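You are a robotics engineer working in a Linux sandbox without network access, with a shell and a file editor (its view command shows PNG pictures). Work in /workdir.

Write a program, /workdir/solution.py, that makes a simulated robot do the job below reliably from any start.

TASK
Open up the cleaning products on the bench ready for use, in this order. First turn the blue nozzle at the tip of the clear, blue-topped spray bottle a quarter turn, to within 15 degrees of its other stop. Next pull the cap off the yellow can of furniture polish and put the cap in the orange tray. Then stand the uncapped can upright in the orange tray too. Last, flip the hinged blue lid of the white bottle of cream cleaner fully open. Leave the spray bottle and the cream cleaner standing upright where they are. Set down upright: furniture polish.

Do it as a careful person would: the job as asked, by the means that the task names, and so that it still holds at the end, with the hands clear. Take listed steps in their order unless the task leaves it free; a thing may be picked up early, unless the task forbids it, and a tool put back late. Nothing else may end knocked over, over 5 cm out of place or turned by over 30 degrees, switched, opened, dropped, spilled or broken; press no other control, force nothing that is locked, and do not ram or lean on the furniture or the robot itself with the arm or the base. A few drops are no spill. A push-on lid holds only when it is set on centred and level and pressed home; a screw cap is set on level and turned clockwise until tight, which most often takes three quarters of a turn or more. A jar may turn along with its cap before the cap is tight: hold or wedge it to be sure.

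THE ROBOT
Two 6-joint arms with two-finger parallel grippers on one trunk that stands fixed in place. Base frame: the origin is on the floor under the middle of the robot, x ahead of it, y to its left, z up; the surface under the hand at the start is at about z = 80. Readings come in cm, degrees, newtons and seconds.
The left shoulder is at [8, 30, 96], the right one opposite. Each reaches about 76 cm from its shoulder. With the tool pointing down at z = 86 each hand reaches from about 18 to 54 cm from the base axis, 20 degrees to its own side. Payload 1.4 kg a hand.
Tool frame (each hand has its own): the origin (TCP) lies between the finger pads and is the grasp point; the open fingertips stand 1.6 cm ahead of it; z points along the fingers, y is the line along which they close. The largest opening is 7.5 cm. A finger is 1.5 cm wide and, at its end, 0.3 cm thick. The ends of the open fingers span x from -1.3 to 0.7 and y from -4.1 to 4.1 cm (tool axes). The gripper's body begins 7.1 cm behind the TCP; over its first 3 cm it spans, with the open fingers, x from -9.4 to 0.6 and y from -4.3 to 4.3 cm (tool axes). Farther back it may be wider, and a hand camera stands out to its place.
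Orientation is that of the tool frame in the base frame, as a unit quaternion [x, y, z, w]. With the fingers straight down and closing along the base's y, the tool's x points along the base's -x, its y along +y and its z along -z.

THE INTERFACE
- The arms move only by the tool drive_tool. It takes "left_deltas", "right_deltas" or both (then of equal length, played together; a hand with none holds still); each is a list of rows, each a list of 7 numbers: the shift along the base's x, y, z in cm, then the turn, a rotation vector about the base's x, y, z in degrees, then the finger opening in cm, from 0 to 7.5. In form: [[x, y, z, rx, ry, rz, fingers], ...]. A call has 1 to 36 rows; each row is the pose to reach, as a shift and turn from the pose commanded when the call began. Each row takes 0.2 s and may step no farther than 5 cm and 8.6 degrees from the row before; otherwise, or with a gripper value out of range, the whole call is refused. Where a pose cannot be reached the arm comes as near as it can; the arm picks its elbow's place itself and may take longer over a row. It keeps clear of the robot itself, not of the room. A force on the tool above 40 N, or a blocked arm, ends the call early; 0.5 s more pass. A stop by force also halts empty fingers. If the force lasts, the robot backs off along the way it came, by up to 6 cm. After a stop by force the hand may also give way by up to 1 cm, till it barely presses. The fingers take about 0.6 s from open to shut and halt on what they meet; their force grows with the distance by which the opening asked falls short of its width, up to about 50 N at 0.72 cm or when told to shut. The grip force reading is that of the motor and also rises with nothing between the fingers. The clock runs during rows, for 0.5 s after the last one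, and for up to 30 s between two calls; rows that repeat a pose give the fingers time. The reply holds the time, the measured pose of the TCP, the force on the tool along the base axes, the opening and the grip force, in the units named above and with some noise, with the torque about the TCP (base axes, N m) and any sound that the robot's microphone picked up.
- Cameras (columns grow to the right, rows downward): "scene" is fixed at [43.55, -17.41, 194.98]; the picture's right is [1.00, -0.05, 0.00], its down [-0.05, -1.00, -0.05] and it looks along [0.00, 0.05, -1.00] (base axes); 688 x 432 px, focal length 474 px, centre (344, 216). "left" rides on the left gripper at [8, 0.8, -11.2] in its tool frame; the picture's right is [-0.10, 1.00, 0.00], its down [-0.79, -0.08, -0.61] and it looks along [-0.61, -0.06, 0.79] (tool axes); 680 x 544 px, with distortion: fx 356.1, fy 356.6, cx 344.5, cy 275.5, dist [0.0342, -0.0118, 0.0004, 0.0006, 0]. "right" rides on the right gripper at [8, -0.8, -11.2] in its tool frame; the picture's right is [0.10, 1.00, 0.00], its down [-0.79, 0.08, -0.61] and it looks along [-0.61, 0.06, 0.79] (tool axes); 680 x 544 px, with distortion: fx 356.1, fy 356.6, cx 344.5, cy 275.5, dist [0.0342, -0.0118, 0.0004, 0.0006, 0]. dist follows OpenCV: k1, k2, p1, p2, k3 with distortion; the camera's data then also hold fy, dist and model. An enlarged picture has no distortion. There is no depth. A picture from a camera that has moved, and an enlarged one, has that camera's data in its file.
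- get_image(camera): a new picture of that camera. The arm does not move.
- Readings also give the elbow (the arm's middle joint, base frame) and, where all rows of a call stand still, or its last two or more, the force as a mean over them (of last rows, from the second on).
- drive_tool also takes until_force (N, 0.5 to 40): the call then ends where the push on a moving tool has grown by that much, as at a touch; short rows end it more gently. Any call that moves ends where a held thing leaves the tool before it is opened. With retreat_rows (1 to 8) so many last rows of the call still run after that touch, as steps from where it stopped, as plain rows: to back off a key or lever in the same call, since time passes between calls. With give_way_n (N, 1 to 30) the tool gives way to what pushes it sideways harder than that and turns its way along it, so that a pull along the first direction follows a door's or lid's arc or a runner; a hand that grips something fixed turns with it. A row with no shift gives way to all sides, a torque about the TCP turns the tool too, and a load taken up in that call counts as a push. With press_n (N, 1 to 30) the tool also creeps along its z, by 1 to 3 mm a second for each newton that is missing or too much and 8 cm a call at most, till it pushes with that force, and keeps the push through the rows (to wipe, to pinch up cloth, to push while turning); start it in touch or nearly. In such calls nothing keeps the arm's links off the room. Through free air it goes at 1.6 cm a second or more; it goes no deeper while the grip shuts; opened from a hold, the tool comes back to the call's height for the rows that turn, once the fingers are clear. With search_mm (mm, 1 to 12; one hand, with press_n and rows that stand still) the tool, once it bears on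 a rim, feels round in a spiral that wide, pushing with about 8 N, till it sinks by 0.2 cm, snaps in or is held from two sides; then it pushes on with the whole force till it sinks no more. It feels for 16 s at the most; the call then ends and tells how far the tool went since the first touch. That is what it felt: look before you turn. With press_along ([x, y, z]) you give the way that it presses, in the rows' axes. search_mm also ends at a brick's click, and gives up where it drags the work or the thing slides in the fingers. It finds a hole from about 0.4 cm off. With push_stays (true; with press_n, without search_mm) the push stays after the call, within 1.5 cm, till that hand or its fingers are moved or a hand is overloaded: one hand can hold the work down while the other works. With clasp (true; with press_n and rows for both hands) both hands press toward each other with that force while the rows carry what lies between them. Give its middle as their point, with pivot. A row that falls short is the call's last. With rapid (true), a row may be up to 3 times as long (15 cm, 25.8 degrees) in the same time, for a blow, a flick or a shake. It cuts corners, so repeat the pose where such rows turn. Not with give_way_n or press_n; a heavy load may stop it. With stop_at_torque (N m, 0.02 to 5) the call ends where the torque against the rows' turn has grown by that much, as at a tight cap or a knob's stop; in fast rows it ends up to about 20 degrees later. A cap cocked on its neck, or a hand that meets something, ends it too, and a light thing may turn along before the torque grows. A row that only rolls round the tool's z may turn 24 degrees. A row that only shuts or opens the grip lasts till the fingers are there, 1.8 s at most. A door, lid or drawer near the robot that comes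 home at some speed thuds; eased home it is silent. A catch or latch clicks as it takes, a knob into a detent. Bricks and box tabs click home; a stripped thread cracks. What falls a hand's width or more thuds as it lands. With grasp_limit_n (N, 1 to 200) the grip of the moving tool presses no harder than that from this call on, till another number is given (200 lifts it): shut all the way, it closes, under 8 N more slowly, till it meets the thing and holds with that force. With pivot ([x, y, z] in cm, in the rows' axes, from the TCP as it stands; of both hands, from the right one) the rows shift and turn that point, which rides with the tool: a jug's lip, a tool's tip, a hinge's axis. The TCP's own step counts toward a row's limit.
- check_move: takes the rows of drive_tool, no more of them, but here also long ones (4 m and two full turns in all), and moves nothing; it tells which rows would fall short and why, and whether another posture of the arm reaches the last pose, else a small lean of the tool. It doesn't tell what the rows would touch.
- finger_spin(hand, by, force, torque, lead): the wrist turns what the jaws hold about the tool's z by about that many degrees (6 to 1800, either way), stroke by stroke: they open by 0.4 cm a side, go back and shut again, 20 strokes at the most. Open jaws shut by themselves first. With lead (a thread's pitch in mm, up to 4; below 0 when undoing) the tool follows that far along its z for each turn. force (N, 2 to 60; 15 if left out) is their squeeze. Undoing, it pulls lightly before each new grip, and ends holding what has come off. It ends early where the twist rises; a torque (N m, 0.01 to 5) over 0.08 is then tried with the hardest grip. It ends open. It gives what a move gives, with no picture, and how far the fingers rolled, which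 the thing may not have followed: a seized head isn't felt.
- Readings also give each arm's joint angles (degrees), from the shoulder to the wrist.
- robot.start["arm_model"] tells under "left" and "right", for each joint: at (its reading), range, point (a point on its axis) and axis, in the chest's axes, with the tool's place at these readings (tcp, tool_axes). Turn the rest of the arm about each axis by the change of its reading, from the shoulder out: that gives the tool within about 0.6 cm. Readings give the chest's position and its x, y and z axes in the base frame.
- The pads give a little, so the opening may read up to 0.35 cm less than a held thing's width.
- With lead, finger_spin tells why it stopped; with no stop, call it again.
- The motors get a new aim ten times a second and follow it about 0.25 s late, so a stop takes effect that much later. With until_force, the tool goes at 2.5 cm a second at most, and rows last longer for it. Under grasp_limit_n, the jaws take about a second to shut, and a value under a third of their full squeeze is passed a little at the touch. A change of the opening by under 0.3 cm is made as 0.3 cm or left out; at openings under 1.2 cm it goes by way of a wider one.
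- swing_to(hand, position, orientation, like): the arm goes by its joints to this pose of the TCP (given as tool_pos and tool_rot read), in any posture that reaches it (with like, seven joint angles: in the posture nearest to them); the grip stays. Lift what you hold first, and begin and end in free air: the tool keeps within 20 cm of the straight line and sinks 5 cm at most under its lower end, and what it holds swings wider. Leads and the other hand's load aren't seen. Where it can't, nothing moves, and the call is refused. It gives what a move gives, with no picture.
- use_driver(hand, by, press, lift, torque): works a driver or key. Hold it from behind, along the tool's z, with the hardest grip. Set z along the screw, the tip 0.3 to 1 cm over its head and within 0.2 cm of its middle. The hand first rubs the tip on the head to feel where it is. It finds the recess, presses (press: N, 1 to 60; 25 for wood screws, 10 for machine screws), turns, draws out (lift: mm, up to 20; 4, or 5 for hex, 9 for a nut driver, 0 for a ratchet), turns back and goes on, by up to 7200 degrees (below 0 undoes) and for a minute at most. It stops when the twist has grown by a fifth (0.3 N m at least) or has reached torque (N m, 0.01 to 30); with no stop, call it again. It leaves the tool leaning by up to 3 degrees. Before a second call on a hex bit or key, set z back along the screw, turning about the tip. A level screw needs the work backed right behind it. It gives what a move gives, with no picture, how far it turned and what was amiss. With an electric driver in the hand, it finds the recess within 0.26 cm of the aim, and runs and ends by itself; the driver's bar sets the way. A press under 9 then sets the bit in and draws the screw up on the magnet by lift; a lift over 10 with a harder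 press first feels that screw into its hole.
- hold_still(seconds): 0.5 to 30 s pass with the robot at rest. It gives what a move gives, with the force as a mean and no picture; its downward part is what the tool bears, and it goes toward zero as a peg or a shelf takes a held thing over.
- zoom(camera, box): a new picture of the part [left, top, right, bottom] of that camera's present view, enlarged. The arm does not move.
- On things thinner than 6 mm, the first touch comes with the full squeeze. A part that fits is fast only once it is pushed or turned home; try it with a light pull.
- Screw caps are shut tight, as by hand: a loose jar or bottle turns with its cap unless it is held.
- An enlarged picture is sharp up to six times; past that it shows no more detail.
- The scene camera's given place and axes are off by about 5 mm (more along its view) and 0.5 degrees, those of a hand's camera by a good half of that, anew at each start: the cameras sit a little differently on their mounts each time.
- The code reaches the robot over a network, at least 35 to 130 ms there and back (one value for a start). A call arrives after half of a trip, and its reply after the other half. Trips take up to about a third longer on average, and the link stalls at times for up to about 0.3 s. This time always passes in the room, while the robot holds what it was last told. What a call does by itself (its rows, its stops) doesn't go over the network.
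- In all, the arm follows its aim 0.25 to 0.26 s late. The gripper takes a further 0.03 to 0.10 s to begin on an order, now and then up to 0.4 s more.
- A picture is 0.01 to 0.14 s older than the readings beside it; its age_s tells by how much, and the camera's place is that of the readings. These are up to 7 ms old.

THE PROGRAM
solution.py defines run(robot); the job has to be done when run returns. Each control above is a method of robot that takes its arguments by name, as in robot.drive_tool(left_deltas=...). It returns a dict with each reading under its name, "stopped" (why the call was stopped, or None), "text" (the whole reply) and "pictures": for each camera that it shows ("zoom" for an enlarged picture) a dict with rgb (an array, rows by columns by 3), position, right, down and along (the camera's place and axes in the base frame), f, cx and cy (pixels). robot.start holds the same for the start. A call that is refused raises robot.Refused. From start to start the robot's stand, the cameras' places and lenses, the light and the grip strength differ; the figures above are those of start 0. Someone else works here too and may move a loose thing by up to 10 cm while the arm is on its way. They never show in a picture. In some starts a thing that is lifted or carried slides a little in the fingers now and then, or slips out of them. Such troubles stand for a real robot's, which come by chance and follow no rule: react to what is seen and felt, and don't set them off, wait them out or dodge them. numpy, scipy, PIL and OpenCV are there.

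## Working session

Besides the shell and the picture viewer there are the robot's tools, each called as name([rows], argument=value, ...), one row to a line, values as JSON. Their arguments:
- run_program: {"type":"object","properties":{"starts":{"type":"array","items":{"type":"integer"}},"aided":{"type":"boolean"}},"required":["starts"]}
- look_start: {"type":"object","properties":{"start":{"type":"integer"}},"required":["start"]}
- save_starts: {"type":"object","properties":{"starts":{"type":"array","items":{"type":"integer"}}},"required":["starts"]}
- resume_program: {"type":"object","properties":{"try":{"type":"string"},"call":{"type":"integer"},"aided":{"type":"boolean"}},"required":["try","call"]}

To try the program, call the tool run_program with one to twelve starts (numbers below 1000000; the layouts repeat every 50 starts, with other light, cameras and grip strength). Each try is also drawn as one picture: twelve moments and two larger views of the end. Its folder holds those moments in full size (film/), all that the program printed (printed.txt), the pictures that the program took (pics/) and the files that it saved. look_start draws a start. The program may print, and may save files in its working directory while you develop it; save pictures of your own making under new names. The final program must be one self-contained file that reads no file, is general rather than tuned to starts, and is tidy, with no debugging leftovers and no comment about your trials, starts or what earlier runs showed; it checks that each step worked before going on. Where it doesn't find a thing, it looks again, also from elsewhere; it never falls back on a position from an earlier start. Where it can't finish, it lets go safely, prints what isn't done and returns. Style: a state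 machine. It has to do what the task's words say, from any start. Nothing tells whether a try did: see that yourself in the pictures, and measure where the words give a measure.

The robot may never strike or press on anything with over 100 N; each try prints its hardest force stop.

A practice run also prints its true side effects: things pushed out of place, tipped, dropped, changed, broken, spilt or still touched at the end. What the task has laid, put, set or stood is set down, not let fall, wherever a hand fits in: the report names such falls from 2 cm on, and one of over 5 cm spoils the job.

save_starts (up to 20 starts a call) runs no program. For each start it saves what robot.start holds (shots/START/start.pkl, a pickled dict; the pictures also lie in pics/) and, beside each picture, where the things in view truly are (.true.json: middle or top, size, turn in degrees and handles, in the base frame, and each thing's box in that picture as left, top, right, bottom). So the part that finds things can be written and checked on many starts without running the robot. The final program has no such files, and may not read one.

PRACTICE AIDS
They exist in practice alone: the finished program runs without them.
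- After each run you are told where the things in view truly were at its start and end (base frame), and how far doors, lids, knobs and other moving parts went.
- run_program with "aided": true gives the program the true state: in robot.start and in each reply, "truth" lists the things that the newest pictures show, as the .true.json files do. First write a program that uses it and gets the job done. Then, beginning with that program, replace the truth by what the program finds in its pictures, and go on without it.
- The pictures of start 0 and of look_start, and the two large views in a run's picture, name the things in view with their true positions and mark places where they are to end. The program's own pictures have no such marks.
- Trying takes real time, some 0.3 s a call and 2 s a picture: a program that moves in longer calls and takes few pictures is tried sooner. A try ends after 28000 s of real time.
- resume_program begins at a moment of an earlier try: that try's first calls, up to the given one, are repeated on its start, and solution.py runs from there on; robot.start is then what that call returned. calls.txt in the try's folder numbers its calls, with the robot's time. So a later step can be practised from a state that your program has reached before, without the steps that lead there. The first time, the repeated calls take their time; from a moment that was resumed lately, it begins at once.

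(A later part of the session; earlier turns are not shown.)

```bash
cd /workdir/src; cat e_bench.py
```

```text
# ---------------------------------------------------------------- finding things and ways among them

class Bench:
    """The things on the bench, how to find them and how to move the arms among them."""
    PARKED = {'left': ([28, 48, 108], tool(40, 25)), 'right': ([31, -42, 108], tool(-25, 25))}
    LOOKOUTS = {'left': ([26, 24, 112], tool(-8, 54)), 'right': ([26, -24, 112], tool(8, 54))}

    def __init__(self, rig):
        self.rig = rig
        self.spray = Thing('spray bottle', SPRAY, SPRAY_BULK, (1, 30), standing(26.4, range(0, 360, 10)), yaw=10)
        self.can = Thing('can', CAPPED_CAN, np.vstack([CAN_BULK, CAP_BULK]), (8, 140), standing(19))
        self.cream = Thing('cream cleaner', FLIP_TOP, CREAM_BULK, (3, 50), standing(21, range(-60, 61, 10)), yaw=10)
        self.tray = Thing('tray', TRAY, TRAY_BULK, (120, 900), standing(5.3, range(-75, 91, 15)), yaw=12)
        self.cap = Thing('cap', CAP, CAP_BULK, (8, 60), standing(2.6) + lying(range(0, 180, 15)), lean=8)
        self.things = [self.spray, self.can, self.cream, self.tray]
        self.loose = []       # things that may stand or lie anywhere
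        self.floor = None     # spots in the tray, in its own frame, with the bare room around each

    def part_can(self):
        """From now on the can and its cap are two things."""
        can, cap = self.can, self.cap
        can.shape, can.bulk, can.anchor = OPEN_CAN, CAN_BULK, None
        can.patch, can.stances, can.play = (2, 140), can.stances + lying(range(0, 360, 10)), cap.play
        cap.state, cap.lost = can.state.copy(), False
        self.things.append(cap)
        self.loose = [can, cap]

    def resting(self, but=()):
        """The things that have been seen and are in neither hand."""
        carried = [arm.held for arm in self.rig.arms]
        return [thing for thing in self.things if thing.state is not None and thing not in (*but, *carried)]

    def screened(self, view, thing):
        """The view, told of the tray's walls if they may hide part of the thing."""
        if thing in self.loose and self.tray.state is not None:
            view.screens = view.screens + [wall @ self.tray.axes.T + self.tray.place for wall in TRAY_WALLS]
        return view

    def leads(self, thing, whole):
        """Lists of guesses at a thing's state: where it last was, then one for each likely patch of its colour."""
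        shape, options = thing.shape, []
        for patch in patches(whole.tint(shape.colour)[1], 12):
            guesses = thing.guesses(whole, patch.mean(0))
            middle = shape.points(guesses[0]).mean(0)
            near = min(np.linalg.norm(middle - arm.chain.points[1]) for arm in self.rig.arms) < 86
            near &= thing.state is None or np.linalg.norm((middle - thing.place)[:2]) < 40
            if near and whole.depth(middle) > 10 and thing.patch[0] < len(patch) / whole.scale(middle) ** 2 < thing.patch[1]:
                options.append((shape.search(whole, guesses, 5)[0][0], guesses))
        known = thing.state is not None and whole.shows(shape.points(thing.state)) > 0.5
        return [[thing.state]] * int(known) + [guesses for _, guesses in sorted(options, key=lambda option: -option[0])[:4]]

    def spot(self, thing, whole, zoom, doubt):
        """The thing's state as a camera shows it, or None; doubt is that about the camera's aim."""
        shape, spread = thing.shape, np.r_[6, 6, max(doubt, 1.5), np.add(thing.play, [doubt, doubt, 0, 0])]
        for guesses in self.leads(thing, whole):
            view = self.screened(zoom(whole.box(np.vstack([shape.points(guess) for guess in guesses]), 2.5)), thing)
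            state, quality, _ = shape.fit(view, guesses, 6, spread)
            if quality > shape.enough and view.shows(shape.points(state)) > 0.55 and all(
                    gap(thing.spheres(state), other.spheres()) > -2.5 for other in self.resting(but=[thing])):
                return state
        return None

    def note(self, thing, state, doubt):
        thing.state, thing.lost = state, False
        if thing not in self.loose:
            thing.put(state, doubt)

    def scan(self, things, arm=None):
        """Look for things from above, or with an arm's camera; returns those that do not show."""
        zoom, doubt = (arm.zoom, 2.5) if arm else (self.rig.overhead, 0.3)
        whole, unseen = zoom(), []
        for thing in things:
            state = self.spot(thing, whole, zoom, doubt)
            if state is None:
                unseen.append(thing)
                continue
            self.note(thing, state, doubt)
            if thing is self.tray and self.floor is None:
                self.map_tray(zoom(whole.box(TRAY.points(state), 1)), state)
        return unseen

    def seek(self, things):
        """Look for things once more from above, then with each hand's camera."""
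        things = things and self.scan(things)
        for arm in self.rig.arms:
            if things:
                self.travel(arm, arm.solve(*self.LOOKOUTS[arm.side])[0])
                things = self.scan(things, arm)
                self.park(arm)

    def confirm(self):
        """Make sure from above, as far as the arms let it be seen, that nobody has moved anything."""
        whole, shifted = self.rig.overhead(), []
        for thing in self.resting():
            leeway = 1 + 2 * (thing.anchor[6] if thing.anchor else 1)
            match, state, _ = thing.shape.search(whole, [thing.state], 5)[0]
            if match < 0.3 or np.linalg.norm((state - thing.state)[:2]) > leeway:
                state = self.spot(thing, whole, self.rig.overhead, 0.3)
            if state is not None and np.linalg.norm((state - thing.state)[:2]) > leeway:
                self.note(thing, state, 0.3)
                shifted.append(thing.name)
        if shifted:
            raise Trouble(f'the {" and the ".join(shifted)} moved')

    def map_tray(self, view, state):
        """Find the bare part of the tray's floor; what lies in the tray shows by its pattern."""
        grid = block(np.arange(-11.5, 11.6, 0.25), np.arange(-9.25, 9.3, 0.25), [-4.9]).reshape(93, 75, 3)
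        pixels = view.pixel(grid @ Shape.axes(state).T + state[:3]).astype(np.float32) - 0.5
        floor = cv2.remap(view.rgb, pixels[..., 0], pixels[..., 1], cv2.INTER_LINEAR, borderMode=cv2.BORDER_REFLECT)
        green = floor[..., 1]
        pattern = cv2.blur(np.abs(green - cv2.GaussianBlur(green, (0, 0), 2)), (5, 5)) / np.median(floor[..., 0])
        covered = cv2.morphologyEx((pattern > 0.02).astype(np.uint8), cv2.MORPH_OPEN, np.ones((13, 13)),
                                   borderType=cv2.BORDER_CONSTANT, borderValue=0)
        bare = np.ones(green.shape, np.uint8)
        for patch in patches(covered, 300):
            cv2.fillConvexPoly(bare, cv2.convexHull(patch.astype(np.int32)), 0)
        room = cv2.distanceTransform(np.pad(bare, 1), cv2.DIST_L2, 5)[1:-1, 1:-1] / 4
        self.floor = np.c_[grid[2::4, 1::4].reshape(-1, 3), room[2::4, 1::4].ravel()]

    def tray_spots(self):
        return moved(self.floor, self.tray.place, self.tray.axes)

    def bench_spots(self):
        """Spots of the bench between the things that stand on it."""
        corners = np.array([thing.place for thing in (self.spray, self.cream, self.tray) if thing.state is not None])
        middles = np.vstack([np.linspace(a, b, 15) for a, b in itertools.product(corners, corners)])
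        spots = np.unique(np.round(np.vstack([middles - [x, 0, 0] for x in (0, 4, 8)]) / 2) * 2, axis=0)
        return np.c_[spots[:, :2], np.full((len(spots), 2), [BENCH, np.inf])]

    def in_tray(self, thing):
        if thing not in self.loose or thing not in self.resting() or thing.lost:
            return False
        offset = (thing.spheres()[:, :3].mean(0) - self.tray.place) @ self.tray.axes
        return abs(offset[0]) < 11 and abs(offset[1]) < 9

    def sight(self, arm, thing, slack=3.0, twist=4.0, angles=None):
        """Measure a thing with an arm's camera.

        It is expected within about slack cm and twist degrees of its state; angles are guesses
        at its moving part's angle, if that is unknown.
        """
        expected = thing.state * [1, 1, 1, 0, 0, 1, 1] if thing.anchor else thing.state
        sightline = thing.place - arm.camera().origin
        tries = itertools.product((0, -0.08, 0.08) if slack > 2 else [0], (0, -1.5, 1.5) if twist > 2 else [0], angles or [expected[6]])
        guesses = [np.r_[expected[:6] + np.r_[sightline * stretch, unit(sightline) * twist * roll], angle] for stretch, roll, angle in tries]
        view = arm.look(np.vstack([thing.shape.points(guess) for guess in guesses[:len(angles or [0])]]), 1 + slack)
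        view = self.screened(view, thing)
        spread = [slack, slack, slack, twist, twist, max(twist, 2.5), 60 if angles else 0.01]
        state, quality, covariance = thing.shape.fit(view, guesses, 1.5 + slack, spread, expected)
        thing.lost = quality < thing.shape.enough or np.linalg.norm(state[:3] - thing.place) > 1 + 1.4 * slack
        if thing.lost:
            raise Trouble(f'the {thing.name} is not where it was')
        if thing is not self.spray:
            state[5], covariance[5, 5] = expected[5], 90 ** 2
        thing.state = arm.calibrate(thing, state, covariance) if thing.anchor else state
        if thing is not self.spray:
            thing.state[5] = expected[5]

    def resight(self, arm, thing, angles=None):
        """Measure again what this arm has just seen."""
        self.sight(arm, thing, 0.5, 1.2, angles)

    def obstacles(self, arm, but=()):
        """Spheres of the things and of the other arm."""
        return np.vstack([thing.spheres() for thing in self.resting(but)]
                         + [other.spheres(other.joints()) for other in self.rig.arms if other not in (arm, *but)])

    @staticmethod
    def rate(arm, poses, obstacles, opening):
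        """How good a run of poses is: the least of its clearance in cm and of its weighted other margins."""
        worst, joints = np.inf, None
        for pose in poses:
            joints, margin = arm.solve(*pose, joints)
            if margin < 3:
                return -np.inf
            spheres = arm.spheres(joints, opening)
            worst = min(worst, margin / 3, gap(spheres, obstacles), 4 * ((spheres[:, 2] - spheres[:, 3]).min() - BENCH))
        return worst

    @staticmethod
    def clearance(spheres, obstacles):
        return min(gap(spheres, obstacles), (spheres[:, 2] - spheres[:, 3]).min() - BENCH)

    def travel(self, arm, goal, wanted=3.5):
        """Go to these joint angles by the shortest of some ways that keeps clear of everything."""
        if np.abs(goal - arm.joints()).max() < 2:
            return
        self.confirm()
        start, obstacles = arm.joints(), self.obstacles(arm)

        def room(joints):
            return self.clearance(arm.spheres(joints), obstacles)

        def detours(joints):
            position, axes = arm.chain.pose(joints)
            inward = unit((arm.chain.points[1] - position) * [1, 1, 0])
            shifts = [UP * up - unit(axes[:, 2] * [1, 1, 0]) * back + inward * draw for up, back, draw in
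                      ((6, 0, 0), (0, 6, 0), (7, 7, 0), (15, 4, 4), (4, 4, 12), (15, 4, 14), (25, 0, 15))]
            solved = [arm.solve(position + shift, axes, joints) for shift in shifts]
            return [joints] + [via for via, margin in solved if margin > 2]

        def length(route):
            return sum(np.abs(b - a).max() for a, b in zip(route, route[1:]))

        ends = room(start), room(goal)
        routes = [(start, a, b, goal) for a, b in itertools.product(detours(start), detours(goal))]
        for distance in (wanted, 1.0):
            for route in sorted(routes, key=length):
                path = np.vstack([np.linspace(a, b, 1 + int(np.ceil(np.abs(b - a).max() / 3)))[1:]
                                  for a, b in zip(route, route[1:])])
                steps = np.arange(len(path))
                need = np.minimum(distance, np.minimum(ends[0] + 0.15 * steps, ends[1] + 0.15 * steps[::-1]) - 0.3)
                if all(room(joints) >= least for joints, least in zip(path, need)):
                    self.rig.drive({arm: arm.lead(path)})
                    self.confirm()
                    return
        raise Trouble(f'no clear way for the {arm.side} arm')

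    def park(self, arm):
        self.travel(arm, arm.solve(*self.PARKED[arm.side])[0])
```

```bash
cd /workdir/src; cat f_job.py g_main.py z_dev.py
```

```text
# ---------------------------------------------------------------- the work on each thing

class Nozzle:
    """Turns the spray bottle's nozzle with the right hand, while the left camera watches it."""
    AIM, GOOD, ENOUGH = 88.0, 82.0, 79.0

    def __init__(self, bench):
        self.bench, self.spray = bench, bench.spray
        self.arm, self.watcher = bench.rig.right, bench.rig.left
        self.angle = 0.0
        self.slip = 0.0      # by how much the nozzle lagged behind the last stroke

    def done(self):
        return self.angle > self.ENOUGH

    def pose(self, pitch, skew, back=0.5, out=0.0):
        """The hand across the nozzle, so far back along the fingers and so far out beyond the tip."""
        axes = turn([0, 0, self.spray.state[5] - 90]) @ turn([0, pitch, 0]) @ tool(skew, 0, -90)
        return self.spray.place + (0.45 + out) * self.spray.axes[:, 0] - back * axes[:, 2], axes

    def watch(self):
        """Bring the left camera in front of the nozzle."""
        spray, obstacles = self.spray, self.bench.obstacles(self.watcher)

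        def pose(aside, distance, pan):
            heading = spray.state[5] + aside
            axes = tool(heading + 180 + pan, 25)
            return spray.place + turn([0, 0, heading]) @ [distance, 0, 1] - axes @ [8, 0, -11.2], axes

        options = [(-abs(aside - 12) / 15 - abs(pan) / 30, pose(aside, distance, pan))
                   for aside, distance, pan in itertools.product(range(-18, 43, 10), (30, 26, 34), (0, 15, -15, 25))]
        choice = choose(options, lambda option: self.bench.rate(self.watcher, [option], obstacles, WIDE_OPEN), 4)
        if choice is None:
            raise Trouble('there is no place to watch the nozzle from')
        self.bench.travel(self.watcher, self.watcher.solve(*choice)[0])

    def read(self):
        """Measure how far the nozzle has turned; its square shows that to within a quarter turn."""
        spray = self.spray
        self.bench.sight(self.watcher, spray)
        view = self.watcher.look(spray.place[None], 1.5)
        guesses = [np.r_[spray.state[:6], angle] for angle in range(0, 90, 15)]
        state, quality, _ = max((NOZZLE_ALONE.refine(view, guess, guess, [0.2, 0.2, 0.2, 0.1, 0.1, 0.5, 20])
                                 for guess in guesses), key=lambda fit: fit[1])
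        if quality < NOZZLE_ALONE.enough:
            raise Trouble('the nozzle is not to be made out')
        self.angle += (state[6] - self.angle + 20) % 90 - 20
        self.slip = np.clip(spray.state[6] - self.angle, 0, 8)
        spray.state[6] = self.angle

    def plan(self):
        """The hand's skew and its first and last pitch for the next stroke."""
        rest = self.AIM - self.angle + self.slip
        obstacles = self.bench.obstacles(self.arm, but=[self.spray])
        pitches, options = np.arange(-18, 55, 4), []
        for skew in (15, 22, 8):
            rates = [self.bench.rate(self.arm, [self.pose(pitch, skew, back, out) for back, out in ((0.5, 0), (1.5, 2), (8, 2))], obstacles, 3)
                     for pitch in pitches]
            for low, high in itertools.combinations(range(len(pitches)), 2):
                stroke, worst = min(rest if rest < 52 else 46, pitches[high] - pitches[low]), min(rates[low:high + 1])
                if worst > 1.2:
                    merit = stroke / 6 + min(worst, 4) - abs(skew - 15) / 20 - abs(pitches[high] - stroke / 2 - 18) / 40
                    options.append((merit, skew, pitches[high], pitches[high] - stroke))
        if not options:
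            raise Trouble('there is no room to grip the nozzle')
        return max(options)[1:]

    def stroke(self):
        bench, arm, spray = self.bench, self.arm, self.spray
        skew, first, last = self.plan()
        arm.grip(3.0, rows=1)
        bench.travel(arm, arm.solve(*self.pose((first + last) / 2, skew, 11, 1))[0])
        bench.sight(arm, spray)
        for back in (8, 3.8):
            arm.settle(*self.pose(first, skew, back), within=0.3)
            bench.resight(arm, spray)
        arm.settle(*self.pose(first, skew), step=1)
        if not 0.9 < arm.grip(0, grasp_limit_n=20) < 1.9:
            raise Trouble('the fingers missed the nozzle')
        for part in np.array_split(np.linspace(first, last, 16)[1:], 3):
            arm.follow([self.pose(pitch, skew) for pitch in part])
        arm.grip(3.0, rows=5)
        for back in (1.5, 9):
            arm.line(*self.pose(last, skew, back, 2), step=1)
        spray.put(np.r_[spray.state[:6], self.angle + first - last], doubt=1.5)

    def turn(self):
        self.watch()
        self.read()
        for _ in range(5):
            if self.angle > self.GOOD:
                break
            self.stroke()
            self.read()
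        if not self.done():
            raise Trouble('the nozzle does not turn')


class Polish:
    """Uncaps the can with both hands, and carries the cap and the can to the tray."""
    BODY, TOP = -7.8, 1.0      # where the can and its cap are gripped, from the cap's middle
    HOVER = 7.2                # how high a load is carried over the tray's floor

    def __init__(self, bench):
        self.bench, self.rig = bench, bench.rig
        self.can, self.cap = bench.can, bench.cap

    @staticmethod
    def pose(thing, grasp, back):
        """The hand so far back from a grasp, which is a height on the thing's axis and tool axes in its frame."""
        height, axes = grasp[0], thing.axes @ grasp[1]
        return thing.place + height * thing.axes[:, 2] - back * axes[:, 2], axes

    def rate(self, arm, thing, grasp, obstacles):
        return self.bench.rate(arm, [self.pose(thing, grasp, back) for back in (0, 5, 10, 13)], obstacles, WIDE_OPEN)

    def approach(self, arm, thing, grasp):
        arm.grip(WIDE_OPEN, rows=1)
        position, axes = self.pose(thing, grasp, 13)
        self.bench.travel(arm, arm.solve(position + 3 * UP * (position[2] < BENCH + 15), axes)[0])
        self.bench.sight(arm, thing)

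    def take(self, arm, thing, grasp, force):
        """Come up to a thing, looking again on the way, and grip it."""
        for back in (9, 5):
            arm.settle(*self.pose(thing, grasp, back), within=0.3)
            self.bench.resight(arm, thing)
        arm.settle(*self.pose(thing, grasp, 0.2), within=0.2, step=1)
        arm.grip(0, grasp_limit_n=force)
        if not arm.grips():
            raise Trouble(f'the fingers missed the {thing.name}')
        arm.note_hold(thing)

    def plan_pull(self):
        """Grasps for a level hand on the can's body and a steep one on its cap that leave both room."""
        left, right = self.rig.arms
        obstacles, options = self.bench.obstacles(right, but=[self.can, left]), []
        for arm, usual, pitch, height in ((right, 55, 3, self.BODY), (left, -55, 45, self.TOP)):
            options.append([])
            for swing in range(-70, 61, 10):
                grasp = height, tool(usual + swing, pitch)
                rate = self.rate(arm, self.can, grasp, obstacles)
                if rate > 1:
                    spheres = np.vstack([arm.spheres(arm.solve(*self.pose(self.can, grasp, back))[0], 6.5) for back in (0, 5)])
                    options[-1].append((min(rate, 4) / 4 - abs(swing) / 120, spheres, grasp))
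        pairs = [(hold[0] + pull[0] + min(room, 2.5), hold[2], pull[2])
                 for hold, pull in itertools.product(*options) if (room := gap(hold[1], pull[1])) > 1]
        if not pairs:
            raise Trouble('there is no room for both hands at the can')
        return max(pairs, key=lambda pair: pair[0])[1:]

    def uncap(self):
        (puller, holder), can = self.rig.arms, self.can
        hold, pull = self.plan_pull()
        self.approach(puller, can, pull)
        self.approach(holder, can, hold)
        self.take(holder, can, hold, 200)
        can.put(can.state, doubt=0.6)
        self.bench.sight(puller, can)
        self.take(puller, can, pull, 40)
        position, axes = puller.pose()
        starts = [(arm, arm.motors(), arm.flex(UP)) for arm in (puller, holder)]
        apart = position[2] - holder.pose()[0][2]
        for force in np.arange(3, 15.0):
            self.rig.drive({arm: [joints + flex * share] * 2
                            for (arm, joints, flex), share in zip(starts, (force, -min(force - 1, 6)))})
            if puller.pose()[0][2] - holder.pose()[0][2] > apart + 1.5:
                break
        else:
            raise Trouble('the cap does not come off')
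        if not puller.grips():
            raise Trouble('the fingers slipped off the cap')
        self.bench.part_can()
        puller.held, holder.held = self.cap, can
        puller.line(position + 6 * UP, axes)
        holder.exert(-0.5 * UP, 3)

    def pick_up(self, thing):
        """Take the can or the cap, however it lies, with a hand that can bring it to the tray."""
        if thing is self.can:
            grasps = [(self.BODY, tool(yaw, 3)) for yaw in range(0, 360, 10)]
        else:
            grasps = [(0.5 * (thing.lean < 45), tool(yaw, pitch, roll)) for yaw in range(0, 360, 15)
                      for pitch, roll in itertools.product((-30, 0, 30, 45, 65, 85), (0, 180))]
        if thing is self.cap or thing.lean > 45:
            grasps = [grasp for grasp in grasps if (thing.axes @ grasp[1])[2, 2] < -0.68]
        obstacles = {arm: self.bench.obstacles(arm, but=[thing]) for arm in self.rig.arms if not arm.held}
        options = [(min(self.rate(arm, thing, grasp, obstacles[arm]), 3) - 3 * abs((thing.axes @ grasp[1])[2, 1]), arm, grasp)
                   for arm, grasp in itertools.product(obstacles, grasps)]
        for merit, arm, grasp in sorted(options, key=lambda option: -option[0])[:8]:
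            hold = -grasp[0] * grasp[1][2], grasp[1].T
            if merit > 0.3 and self.plan_landing(arm, thing, hold, thing.axes @ grasp[1], self.bench.tray_spots()):
                self.approach(arm, thing, grasp)
                self.take(arm, thing, grasp, 200 if thing is self.can else 40)
                arm.held = thing
                return arm
        raise Trouble(f'no hand can bring the {thing.name} to the tray')

    def landing(self, thing, hold, axes, spot, heading, lift=0.0, back=0.0):
        """The hand's pose for resting its load on a spot: the can upright, the cap on an end or on its side."""
        axis = axes @ hold[1][:, 2]
        on_side = thing is self.cap and abs(axis[2]) < 0.7
        wanted = axis * [1, 1, 0] if on_side else UP if thing is self.can else UP * axis[2]
        axes = turn(tilt(axis, wanted)) @ axes
        axes = turn([0, 0, heading - bearing(axes[:, 2] - axes[:, 0])]) @ axes
        origin = spot + ((CAN_RADIUS if on_side else thing.height) + lift) * UP
        return origin - axes @ hold[0] - back * axes[:, 2], axes

    def plan_landing(self, arm, thing, hold, axes, spots):
        """The best of these spots and the hand's heading there; the cap leaves the near ones to the can."""
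        obstacles = self.bench.obstacles(arm, but=[thing])
        others = np.vstack([other.spheres() for other in self.bench.resting(but=[thing])])
        rooms = np.minimum(spots[:, 3], (cdist(spots[:, :2], others[:, :2]) - others[:, 3]).min(1)) - CAN_RADIUS
        distances = np.linalg.norm(spots[:, :2] - self.can.place[:2], axis=1)
        bonuses = np.minimum(rooms, 1.5) * 2 + distances * (0.15 if thing is self.cap else -0.1)
        present = bearing(axes[:, 2] - axes[:, 0])
        options = [(bonuses[k] - abs(heading - present) / 100, (spots[k, :3], heading))
                   for k in np.argsort(-bonuses)[:40] if rooms[k] > 0.6 for heading in range(-105, 106, 15)]

        def rate(option):
            poses = [self.landing(thing, hold, axes, *option, lift, back) for lift, back in ((0, 0), (self.HOVER, 0), (0.5, 4), (1, 9))]
            return self.bench.rate(arm, poses, obstacles, WIDE_OPEN) + 0.5

        return choose(options, rate, 2.5)

    def check_hold(self, arm):
        """Make sure that the load is still there, and see how it sits in the fingers by now."""
        thing = arm.held
        if not arm.grips():
            raise Trouble(f'the {thing.name} has slipped from the fingers')
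        thing.state = arm.carried()
        with contextlib.suppress(Trouble):
            self.bench.sight(arm, thing, 1.0, 8.0)
            arm.note_hold(thing)

    def clearance(self, arm):
        """How high the load is above the bench."""
        arm.held.state = arm.carried()
        return arm.held.shape.points(arm.held.state)[:, 2].min() - BENCH - 0.6 * (arm.held is self.can and arm.held.lean < 45)

    def set_down(self, arm, spots):
        bench, thing = self.bench, arm.held
        self.check_hold(arm)
        if self.clearance(arm) < self.HOVER - 1:
            position, axes = arm.pose()
            arm.exert(2.5 * UP * (thing is self.can), 3)
            arm.settle(position + (self.HOVER + 0.4 - self.clearance(arm)) * UP, axes, within=0.8, step=1)
        choice = self.plan_landing(arm, thing, arm.hold, arm.pose()[1], spots)
        if choice is None:
            raise Trouble(f'there is no room to set the {thing.name} down')

        def pose(lift):
            return self.landing(thing, arm.hold, arm.pose()[1], *choice, lift)

        bench.travel(arm, arm.solve(*pose(self.HOVER), arm.joints())[0], wanted=1.5)
        for lift in (self.HOVER, 1.5):
            arm.settle(*pose(lift), within=0.4, step=1)
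            self.check_hold(arm)
        arm.line(*pose(1.0), step=1)
        stalls = 0
        for _ in range(12):
            height = arm.pose()[0][2]
            arm.line(*pose(height - pose(0)[0][2] - 0.6), step=0.3)
            stalls = stalls + 1 if height - arm.pose()[0][2] < 0.2 else 0
            if stalls == 2:
                break
        if stalls < 2 or arm.pose()[0][2] > pose(1.6)[0][2]:
            raise Trouble(f'the {thing.name} does not come to rest on its spot')
        self.release(arm)

    def release(self, arm):
        thing = arm.held
        arm.exert(-0.5 * UP, 3)
        thing.state, arm.held = arm.carried(), None
        arm.grip(WIDE_OPEN, rows=5)
        position, axes = arm.pose()
        arm.line(position - 9 * axes[:, 2] + UP, step=1)

    def stow(self, thing):
        """Set the can or the cap down in the tray, and see that it stays as it was set."""
        arm = next((arm for arm in self.rig.arms if arm.held is thing), None) or self.pick_up(thing)
        self.set_down(arm, self.bench.tray_spots())
        self.bench.sight(arm, thing, 1.0, 8.0)

    def put_back(self, arm):
        """Rid a hand of its load on the bench."""
        if self.clearance(arm) < 0.8:
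            self.release(arm)
        else:
            self.set_down(arm, self.bench.bench_spots())


class Lid:
    """Flips the cream cleaner's lid up by its lip with one fingertip, then pushes it over to its stop."""
    SHUT, GOOD, ENOUGH = 15.0, 148.5, 144.0
    ANGLES = (0, 25, 50, 75, 100, 125, 150)

    def __init__(self, bench):
        self.bench, self.cream, self.arm = bench, bench.cream, bench.rig.right
        self.touched = False

    def done(self):
        return self.cream.state is not None and self.cream.state[6] > self.ENOUGH

    def pose(self, x, z, pitch=0.0):
        """The hand with its lower fingertip at this point of the lid's plane of swing."""
        heading = self.cream.state[5]
        axes = tool(heading, pitch, -90)
        return self.cream.place + turn([0, 0, heading]) @ [x, 0, z] - axes @ [0, self.arm.opening / 2, 1.6], axes

    def inside(self, angle, back=0.0):
        """The hand with its fingertips in the lid as it stands at this angle."""
        x, _, z = LID_HINGE + turn([0, angle, 0]) @ [-np.interp(angle, (10, 60), (3.6, 2.6)), 0, -0.5]
        return self.pose(x - back, z, np.interp(angle, (30, 80), (0, 30)))

    def lift(self):
        """Take the strain slowly and the rest at once, so that the catch gives before the bottle rises."""
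        arm = self.arm
        for x in (-8, -4):
            arm.settle(*self.pose(x, -0.9), within=0.3)
            self.bench.resight(arm, self.cream)
        arm.settle(*self.pose(-2.7, -0.95), step=1)
        self.touched = True
        arm.line(*self.pose(-1.7, -0.95), step=0.4)
        hooked, flex = arm.trace([self.pose(-1.7, -0.2)])[0] - arm.offset, arm.flex(UP)
        height = arm.pose()[0][2]
        arm.rig.drive({arm: [hooked + flex * force for force in (0, 1, 2, 3, 3.5)]})
        if arm.pose()[0][2] < height + 2:
            arm.rig.drive({arm: [hooked + flex * 8] * 3}, rapid=True)
        if arm.pose()[0][2] < height + 2:
            raise Trouble('the lid does not come up')
        arm.rub = np.zeros(6)
        arm.line(arm.pose()[0] - 5 * arm.pose()[1][:, 2])
        self.cream.put(self.cream.state, doubt=1.0)

    def look(self):
        self.arm.settle(*self.pose(-6, 1.5, 10), within=0.4)
        self.bench.sight(self.arm, self.cream, 1.0, 1.2, self.ANGLES)
        return self.cream.state[6]

    def push(self, start, end):
        arm = self.arm
        arm.grip(0.0, rows=1)
        arm.settle(*self.inside(start, back=3), within=0.25)
        arm.line(*self.inside(start), step=0.7)
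        arm.follow([self.inside(angle) for angle in np.arange(start + 5, end + 1, 5)])
        arm.follow([self.inside(angle) for angle in np.arange(end - 8, 95, -8)])
        arm.line(*self.inside(95, back=4), step=1)

    def flip(self):
        bench, arm = self.bench, self.arm
        arm.grip(4.0, rows=1)
        bench.travel(arm, arm.solve(*self.pose(-13, -0.9))[0])
        bench.sight(arm, self.cream, angles=self.ANGLES if self.touched else None)
        if self.cream.state[6] < self.SHUT:
            self.lift()
        angle = self.look()
        for end in (165, 172, 179):
            if not self.SHUT < angle < self.GOOD:
                break
            self.push(min(angle - 12, 70), end)
            angle = self.look()
        if not self.done():
            raise Trouble(f'the lid stands at {angle:.0f} degrees')


# ---------------------------------------------------------------- the state machine

class State(enum.Enum):
    PREPARE = 'clear the view'
    SURVEY = 'look the bench over'
    NOZZLE = "turn the spray bottle's nozzle"
    UNCAP = 'pull the cap off the can'
    STOW_CAP = 'put the cap in the tray'
    STOW_CAN = 'stand the can upright in the tray'
    LID = "flip the cream cleaner's lid open"
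    RECOVER = 'let go and draw back'
    UNLOAD = 'empty the hands'
    END = 'end'


class Job:
    """Each state has a method that returns the next state.

    Every step is followed by SURVEY, which checks what is done and picks the first step that is not.
    Trouble in any state leads to RECOVER.
    """
    TRIES = 5

    def __init__(self, robot):
        self.rig = Rig(robot)
        self.bench = Bench(self.rig)
        self.nozzle, self.polish, self.lid = Nozzle(self.bench), Polish(self.bench), Lid(self.bench)
        self.visits = collections.Counter()

    def undone(self):
        """The steps that are left, in their order, each with the things that it needs."""
        bench = self.bench
        steps = [(State.NOZZLE, self.nozzle.done(), [bench.spray]),
                 (State.UNCAP, bool(bench.loose), [bench.can, bench.tray]),
                 (State.STOW_CAP, bench.in_tray(bench.cap), [bench.cap, bench.tray]),
                 (State.STOW_CAN, bench.in_tray(bench.can) and bench.can.lean < 12, [bench.can, bench.tray]),
                 (State.LID, self.lid.done(), [bench.cream])]
        return {state: things for state, done, things in steps if not done}

    def prepare(self):
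        for arm, side in zip(self.rig.arms, (1, -1)):
            arm.line(np.array([28.0, 33 * side, 102]), tool(0, 65), 3)
            self.bench.park(arm)
            print('align', arm.align_camera(), arm.mount.round(2))
        return State.SURVEY

    def survey(self):
        bench, loads = self.bench, [arm.held for arm in self.rig.arms if arm.held]
        for arm in self.rig.arms:
            if not arm.held:
                bench.park(arm)
        unseen = bench.scan([thing for thing in bench.things if thing not in loads])
        if not loads:
            bench.seek([thing for thing in unseen if thing.lost or thing not in bench.loose])
        state, needed = next(iter(self.undone().items()), (State.END, []))
        lost = [thing for thing in needed if thing.lost and thing not in loads]
        if loads and (lost or self.visits[state] >= 3):
            return State.UNLOAD
        for thing in lost:
            print(f'The {thing.name} is not to be found.')
        return State.END if lost or self.visits[state] >= self.TRIES else state

    def turn_nozzle(self):
        self.nozzle.turn()
        return State.SURVEY

    def uncap(self):
        self.polish.uncap()
        return State.SURVEY

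    def stow_cap(self):
        self.polish.stow(self.bench.cap)
        return State.SURVEY

    def stow_can(self):
        self.polish.stow(self.bench.can)
        return State.SURVEY

    def flip_lid(self):
        self.lid.flip()
        return State.SURVEY

    def recover(self):
        for arm in self.rig.arms:
            if arm.held and not arm.grips():
                thing, arm.held = arm.held, None
                thing.state, thing.lost = thing.stances[0] + np.r_[arm.pose()[0][:2], np.zeros(5)], True
            if not arm.held:
                self.let_go(arm)
        return State.SURVEY

    def unload(self):
        for arm in self.rig.arms:
            if arm.held:
                self.polish.put_back(arm)
                self.bench.park(arm)
        return State.SURVEY

    def let_go(self, arm):
        """Stop pushing, free the fingers and back them away from whatever they are near."""
        if gap(arm.spheres(arm.joints()), self.bench.obstacles(arm)) > 3:
            return
        arm.exert(np.zeros(3), 3)
        width = arm.reading('gripper_width')
        if arm.opening == 0 and width > 0.5:
            arm.grip(min(width + 2, WIDE_OPEN), rows=5)
        position, axes = arm.pose()
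        with contextlib.suppress(Trouble):
            arm.line(position - 8 * axes[:, 2] + 0.5 * UP, step=1)

    def run(self):
        actions = {State.PREPARE: self.prepare, State.SURVEY: self.survey, State.NOZZLE: self.turn_nozzle,
                   State.UNCAP: self.uncap, State.STOW_CAP: self.stow_cap, State.STOW_CAN: self.stow_can,
                   State.LID: self.flip_lid, State.RECOVER: self.recover, State.UNLOAD: self.unload}
        state = State.PREPARE
        while state is not State.END:
            self.visits[state] += 1
            print('STATE', state.name); tr()
            try:
                state = actions[state]()
            except (Trouble, self.rig.robot.Refused) as trouble:
                print(f'Could not {state.value}: {trouble}.')
                state = State.RECOVER if self.visits[State.RECOVER] < 3 * self.TRIES else State.END
        for state in self.undone():
            print(f'Not done: {state.value}.')


def run(robot):
    Job(robot).run()

# dev only
import pickle, builtins
np.set_printoptions(suppress=True, linewidth=200)
DEV = dict(log=[], truth={}, fits=[])
_out = open('out.txt', 'w')
def print(*a):
    _out.write(' '.join(str(x) for x in a) + '\n'); _out.flush()
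def _note(r):
    for t in r.get('truth', []): DEV['truth'][t['name']] = t
def tr(fresh=True):
    if 'rig' not in DEV: return
    rig = DEV['rig']
    if 'truth' not in rig.robot.start: return
    if fresh: rig.picture('scene')
    T = DEV['truth']
    old = DEV.get('shown', {}); DEV['shown'] = {n: str(T[n].get('centre')) + str(T[n].get('now')) for n in T}
    print('   T', *[f"{s}={T[n].get('centre')}/{T[n].get('now', T[n].get('tilt'))}" for s, n in (('noz', 'blue nozzle'), ('trig', 'blue trigger'), ('spr', 'blue-topped spray bottle'), ('can', 'furniture polish can'), ('cap', 'lid'), ('flip', 'cream cleaner flip lid'), ('cream', 'cream cleaner'), ('tray', 'plastic tray')) if n in T and s != 'trig' and DEV['shown'][n] != old.get(n)])
def watch(arm, thing):
    arm.look(thing.place[None], 5); tr(False)
_pic = Rig.picture
def picture(self, camera, box=None):
    DEV['rig'] = self
    v = _pic(self, camera, box); _note(self.readings); DEV['n'] = DEV.get('n', 0) + 1; v.camera = camera; v.n = DEV['n']
    return v
Rig.picture = picture
_fit = Shape.fit
def fit(self, view, guesses, radius, spread, prior=None):
    out = _fit(self, view, guesses, radius, spread, prior)
    name = [k for k, v in globals().items() if v is self][0]
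    k = len(DEV['fits'])
    DEV['fits'].append(dict(name=name, prior=prior, view=dict(view.__dict__, rgb=view.rgb.astype(np.float16)), guesses=guesses, radius=radius, spread=spread, out=out, truth=dict(DEV['truth'])))
    print(f'  fit{k}', name, view.camera, 'q %.2f' % out[1], out[0].round(2), *([] if prior is None else ['d', (out[0] - prior).round(2)]))
    im = view.rgb.clip(0, 255).astype(np.uint8); a, b, t, n = self.contour(view, out[0]); P = self.points(out[0])
    for u in view.pixel(P[a] + t * (P[b] - P[a])): cv2.circle(im, (int(u[0] * 16 - 8), int(u[1] * 16 - 8)), 16, (0, 255, 0), -1, cv2.LINE_AA, 4)
    cv2.imwrite(f'fit{k:02d}.jpg', im[..., ::-1])
    return out
Shape.fit = fit
_cal = Arm.calibrate
def calibrate(self, thing, state, covariance):
    o = _cal(self, thing, state, covariance); print('     cal', self.offset.round(1), self.shift.round(1), '->', o.round(2)); return o
Arm.calibrate = calibrate
_settle = Arm.settle
def settle(self, position, axes, *a, **k):
    n = DEV.get('calls', 0); _settle(self, position, axes, *a, **k); print('  settle', DEV['calls'] - n, (self.pose()[0] - position).round(2))
Arm.settle = settle
def _wrap(cls, name, show, truth=False):
    f = getattr(cls, name)
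    def g(self, *a, **k):
        r = f(self, *a, **k); print(' ', name, show(self, r, *a))
        if truth: tr()
        return r
    setattr(cls, name, g)
_wrap(Nozzle, 'read', lambda s, r: round(s.angle, 1), True)
_wrap(Nozzle, 'plan', lambda s, r: np.round(r, 1))
_wrap(Polish, 'plan_pull', lambda s, r: [round(bearing(g[1][:, 2])) for g in r])
_wrap(Polish, 'plan_landing', lambda s, r, *a: r)
_wrap(Polish, 'check_hold', lambda s, r, arm: arm.held.state.round(1), True)
_wrap(Polish, 'release', lambda s, r, arm: '', True)
_wrap(Lid, 'look', lambda s, r: round(r, 1), True)
_drive = Rig.drive
def drive(self, commands, **o):
    DEV['calls'] = DEV.get('calls', 0) + 1; DEV['rig'] = self
    try: _drive(self, commands, **o)
    finally:
        t = self.readings['text']
        for w in ('sound', 'heard', 'click', 'thud', 'short'):
            if self.readings['stopped']: print('  STOPPED', self.readings['stopped']); break
            if w in t: print('  SAID', [l for l in t.split('\n') if w in l]); break
Rig.drive = drive
def save():
    pickle.dump(DEV['fits'], open('fits.pkl', 'wb'))
_run = run
def run(robot):
    try: _run(robot)
    except Exception:
        import traceback; print(traceback.format_exc())
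    save()
```

```bash
cd /workdir; ls runs | tail -12; cat src/x4.py src/x6.py; for d in runs/029* runs/030* runs/031*; do echo == $d; ls $d | head; cat $d/out.txt 2>/dev/null | tail -40; cat $d/printed.txt | tail -40; done
```

```text
027_start2
027_start27
027_start3
027_start4
027_start9
028_start109
028_start250
028_start27
028_start4
029_start109
030_start109
031_start109
def lid_pose(cream, x, z, pitch=0.0, opening=4.0):
    axes = tool(cream.state[5], pitch, -90)
    return cream.place + turn([0, 0, cream.state[5]]) @ [x, 0, z] - axes @ [0, opening / 2, 1.6], axes

def run(robot):
    j = Job(robot); DEV['rig'] = j.rig; b = j.bench; arm = j.right; cream = b.cream
    j.prepare(); j.survey(); DEV['show'] = 'flip cream'
    arm.grip(4.0, rows=1)
    b.travel(arm, arm.solve(*lid_pose(cream, -13, -0.9))[0])
    b.sight(arm, cream)
    for x in (-8, -4):
        arm.settle(*lid_pose(cream, x, -0.9), within=0.3); b.sight(arm, cream, again=True)
    arm.settle(*lid_pose(cream, -2.7, -0.95), step=1)
    arm.line(*lid_pose(cream, -1.65, -0.95), step=0.4); watch(arm, cream)
    print('err', (arm.pose()[0] - lid_pose(cream, -1.65, -0.95)[0]).round(2))
    arm.line(*lid_pose(cream, -1.65, -0.3), step=0.3); watch(arm, cream)
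    print('err', (arm.pose()[0] - lid_pose(cream, -1.65, -0.3)[0]).round(2))
    hooked = arm.trace([lid_pose(cream, -1.65, -0.2)])[0] - arm.offset; give = arm.flex(UP); z0 = arm.pose()[0]
    print('lead/N', (arm.nominal.pose(hooked + give)[0] - arm.nominal.pose(hooked)[0]).round(2))
    j.rig.drive({arm: [hooked + give * f for f in (1, 2, 3, 3.5)]}); print((arm.pose()[0] - z0).round(2)); watch(arm, cream)
    j.rig.drive({arm: [hooked + give * f for f in (8, 8, 8)]}, rapid=True); print((arm.pose()[0] - z0).round(2)); watch(arm, cream); tr()
    arm.rub = np.zeros(6)
    p, a = arm.pose(); arm.line(p - 5 * a[:, 2]); arm.grip(0.0, rows=1)
    arm.settle(*lid_pose(cream, -5, 2.5, 30, 0), within=0.3); watch(arm, cream)
    j.rig.picture('scene', j.rig.picture('scene').box(cream.place[None], 6))
    def arc(angle, radius=3.0, lift=0.8):
        p = LID_HINGE + turn([0, angle, 0]) @ [-radius, 0, -lift]
        return lid_pose(cream, p[0], p[2], 30, 0)
    arm.line(*arc(60), step=1)
    for a0 in (60, 90, 120, 140, 150, 160):
        a1 = a0 + (30 if a0 < 120 else 20 if a0 < 140 else 10)
        arm.follow([arc(a) for a in np.linspace(a0, a1, 5)[1:]]); print(a1, (arm.pose()[0] - arc(a1)[0]).round(2)); watch(arm, cream)
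    arm.line(*arc(110), step=0.5)
    arm.line(*lid_pose(cream, -5, 2.5, 30, 0)); watch(arm, cream)
    arm.line(*lid_pose(cream, -3, 5, 20, 0)); watch(arm, cream)
    b.park(arm)
    j.rig.picture('scene', j.rig.picture('scene').box(cream.place[None], 6)); tr()
def run(robot):
    j = Job(robot); DEV['rig'] = j.rig
    j.prepare(); arm = j.right; D = Arm.DRAG.copy(); rng = np.random.default_rng(1)
    res = {}
    def variant(name, position, axes):
        k = dict(A=1, B=.5, C=0, D=.5, E=0, F=1)[name]
        arm.DRAG = D * .8; arm.line(position, axes, 1); errs = [arm.pose()[0] - position]
        arm.DRAG = D * k
        for i in range(4):
            if name in 'ABC': arm.line(position, axes, 1)
            else:
                q = arm.joints(); S = np.array([.3, .1, .15, 1, 1, 0.01]); J = arm.chain.jacobian(q)[:3] * S
                dq = S * (J.T @ np.linalg.solve(J @ J.T + np.eye(3) * 0.02 ** 2, position - arm.pose()[0]))
                j.rig.drive({arm: arm.lead([q + dq])})
            errs.append(arm.pose()[0] - position)
        res.setdefault(name, []).append(errs)
    for P, A in (([52, -18, 115], tool(20, 35, -80)), ([45, -42, 108], tool(0, 0, -90))):
        arm.line(np.array(P, float), A)
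        for rep in range(5):
            for name in 'ABCDEF':
                p = P + rng.uniform(-1.5, 1.5, 3)
                arm.DRAG = D * .8; arm.line(p - 3.5 * A[:, 2], A)
                variant(name, p, A)
    for name, e in res.items():
        n = np.linalg.norm(e, axis=2)
        print(name, 'rms', np.sqrt((n ** 2).mean(0)).round(2), 'max', n.max(0).round(2), 'best-so-far mean', np.minimum.accumulate(n, 1).mean(0).round(2), 'axes', np.sqrt((np.array(e)[:, 2:] ** 2).mean((0, 1))).round(2))
== runs/029_start109
calls.txt
film
film.png
printed.txt
solution.py
clock: 239.9
left_tool_pos: [29.78, 46.95, 107.12]
left_tool_rot: [-0.257, 0.808, 0.202, 0.49]
left_contact_force: [0.5, 0.4, -0.3]
left_moment: [0.0, 0.03, 0.02]
left_gripper_width: 7.5
left_grip_force: 0.1
left_joint angles: [-30.5, -40.0, 0.0, 131.4, 24.9, 98.6, -0.5]
left_elbow: [-6.9, 22.41, 116.19]
right_tool_pos: [40.63, 24.84, 95.22]
right_tool_rot: [-0.423, 0.576, 0.444, 0.54]
right_contact_force: [0.1, 0.2, -0.5]
right_moment: [-0.1, 0.11, 0.0]
right_gripper_width: 5.63
right_grip_force: 59.2
right_joint angles: [51.5, 46.4, 0.0, 91.1, -46.1, 65.9, 2.5]
right_elbow: [19.09, -13.49, 114.18]
right joints allow a turn about the tool's z of: [110.0, -120.0]
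chest position: [-0.01, 0.0, 96.0]
chest axes: [[1.0, 0.0, 0.0], [0.0, 1.0, 0.0], [0.0, 0.0, 1.0]]
stops so far: 1
stopped in row 6 (right hand): the arm was blocked; the commanded pose is now the measured one
== runs/030_start109
calls.txt
film
film.png
printed.txt
solution.py
[0. 0. 0.] 3 [0. 0. 0.] t 241.0 z 95.23 lead [ 0.  0. -0.] [ 0.  0. -0.] [-0.8, -0.8, -0.6] 
[0. 0. 2.] 2 [0. 0. 0.] t 242.0 z 95.44 lead [0.  0.1 1.8] [ 1.  -0.8  0. ] [1.9, 2.6, -5.9] 
[0. 0. 2.] 2 [0. 0. 0.] t 242.9 z 95.57 lead [0.2 0.3 3.7] [ 3.3 -2.6  0.1] [0.4, 0.9, -7.8] 
[0. 0. 2.] 2 [0. 0. 0.] t 244.4 z 95.43 lead [0.6 0.7 5.8] [ 6.6 -5.4 -0. ] [0.0, -0.3, -1.3] stopped in row 2 (
[0. 0. 2.] 2 [0. 0. 0.] t 245.3 z 95.55 lead [ 0.1 -0.   1.9] [ 0.8 -0.5 -0.1] [4.2, 3.6, -6.5] 
[0. 0. 2.] 2 [0. 0. 0.] t 246.3 z 96.36 lead [0.2 0.2 3.1] [ 2.5 -1.9 -0.1] [0.2, -0.4, -8.6] 
[0. 0. 0.] 10 [0. 0. 0.] t 249.3 z 95.27 lead [0.4 0.5 4.2] [ 4.  -3.3 -0.1] [-0.5, 0.0, -1.0] stopped in row 10 
[0. 0. 3.] 10 [0. 0. 0.] t 251.9 z 95.38 lead [0.1 0.3 2.9] [ 2.4 -1.7  0.4] [0.9, 1.2, -5.7] 
[ 0.  0. -3.] 10 [0. 0. 0.] t 254.5 z 95.23 lead [-0.1  0.1  0. ] [ 1.  -0.5  0.4] [0.8, 0.4, 0.7] 
[0. 0. 3.] 3 [0. 0. 0.] t 255.6 z 95.37 lead [0.1 0.3 2.9] [ 2.6 -1.8  0.3] [-0.3, -0.5, -5.9] 
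[ 0.  0. -3.] 3 [0. 0. 0.] t 256.8 z 95.21 lead [0.  0.2 0.1] [ 1.  -0.6  0.3] [0.0, -0.7, 0.3] 
[0. 0. 0.] 2 [ 4. -1.  0.] t 257.7 z 95.31 lead [-0.  0. -0.] [ 0.9 -0.1  0.5] [-0.2, 0.4, -0.7] 
[0. 0. 0.] 10 [0. 0. 0.] t 260.3 z 95.32 lead [-0.  0. -0.] [ 0.9 -0.1  0.5] [-1.2, -0.1, 0.5] 
[0. 0. 3.] 10 [0. 0. 0.] t 262.8 z 95.49 lead [0.  0.2 2.8] [ 2.6 -1.4  0.6] [-0.7, 0.0, -6.0] 
[ 0.  0. -3.] 10 [0. 0. 0.] t 265.5 z 95.29 lead [-0.1  0.  -0. ] [ 0.9 -0.1  0.5] [-0.3, 0.3, 0.3] 
[0. 0. 0.] 2 [ 4. -1.  0.] t 266.5 z 95.33 lead [ 0.  -0.1 -0.1] [1.1 0.2 0.6] [0.3, 0.6, 0.5] 
[0. 0. 0.] 10 [0. 0. 0.] t 269.0 z 95.33 lead [ 0.  -0.1 -0.1] [1.1 0.2 0.5] [-0.8, 0.1, 0.9] 
[0. 0. 3.] 10 [0. 0. 0.] t 271.6 z 95.52 lead [0.1 0.1 2.8] [ 2.8 -1.2  0.5] [0.6, 0.7, -6.2] 
[ 0.  0. -3.] 10 [0. 0. 0.] t 274.1 z 95.31 lead [ 0. -0. -0.] [1.1 0.2 0.6] [-0.7, 0.3, 1.5] 
== runs/031_start109
calls.txt
film
film.png
printed.txt
solution.py
[ 0.  0. 14.] 6 [ 3.  -2.5  0. ] t 241.6 z 105.04 lead [-0.4  0.1  4.2] [ 4.3 -3.3  0.5] [-3.6, -5.6, -6.6] 
[0. 0. 0.] 1 [0. 0. 0.] t 242.9 z 102.94 lead [-0.1  0.4  6.3] [ 7.4 -5.9  0.4] [-0.1, 0.2, -0.8] stopped in row 1 (
[0. 0. 0.] 3 [0. 0. 0.] t 244.0 z 102.92 lead [0. 0. 0.] [0. 0. 0.] [0.3, -0.3, -1.0] 
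[0. 0. 0.] 10 [0. 0. 0.] t 246.6 z 102.88 lead [-0.   0.   0.1] [ 0.2 -0.1  0.1] [-0.7, -1.8, -1.6] 
[ 0.  0. -2.] 2 [0. 0. 0.] t 248.1 z 99.43 lead [0.4 0.3 1.5] [ 2.6 -2.1  0. ] [0.7, -0.3, -1.2] stopped in row 2 (
[ 0.  0. -2.] 6 [0. 0. 0.] t 249.8 z 96.75 lead [0.1 0.1 0.7] [ 0.7 -0.6 -0.1] [-0.1, 0.0, -1.6] 
[0. 0. 0.] 10 [0. 0. 0.] t 252.4 z 96.73 lead [0.1 0.1 0.7] [ 0.8 -0.6 -0.1] [0.9, 0.4, -1.7] 
[0. 0. 4.] 2 [0. 0. 0.] t 253.3 z 97.52 lead [0.2 0.4 3.9] [ 3.7 -3.  -0.1] [-0.9, 1.4, -7.2] 
[0. 0. 4.] 10 [0. 0. 0.] t 256.4 z 99.8 lead [0.3 0.6 5.6] [ 6.3 -5.1  0.2] [0.5, 0.0, -2.1] stopped in row 10 
[ 0.  0. -4.] 6 [0. 0. 0.] t 258.1 z 96.09 lead [-0.  -0.  -0.3] [-0.1  0.2  0. ] [1.8, 2.1, 0.1] 
[0. 0. 4.] 4 [0. 0. 0.] t 259.5 z 96.93 lead [0.1 0.1 2.9] [ 2.1 -1.6  0.2] [0.0, 0.2, -6.1] 
[ 0.  0. -4.] 20 [0. 0. 0.] t 264.1 z 95.69 lead [0.1 0.1 0.1] [ 0.6 -0.4  0.2] [-1.8, -1.1, 0.2] 
[0. 0. 4.] 20 [0. 0. 0.] t 268.6 z 96.97 lead [0.  0.2 2.8] [ 2.2 -1.6  0.2] [0.8, 0.3, -5.1] 
[0. 0. 4.] 2 [0. 0. 0.] t 269.6 z 101.2 lead [-0.2 -0.1  2.6] [ 1.9 -1.4  0.2] [-0.5, -0.8, -5.7] 
[3. 3. 0.] 4 [0. 0. 0.] t 270.9 z 102.83 lead [ 0.1 -0.1  1. ] [ 0.9 -0.6  0.2] [-10.7, -12.5, -6.3] 
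[ 0.  0. -3.] 6 [0. 0. 0.] t 272.7 z 98.83 lead [ 0.1 -0.   2. ] [ 1.9 -1.3  0.4] [3.5, 4.5, -1.1] 
```

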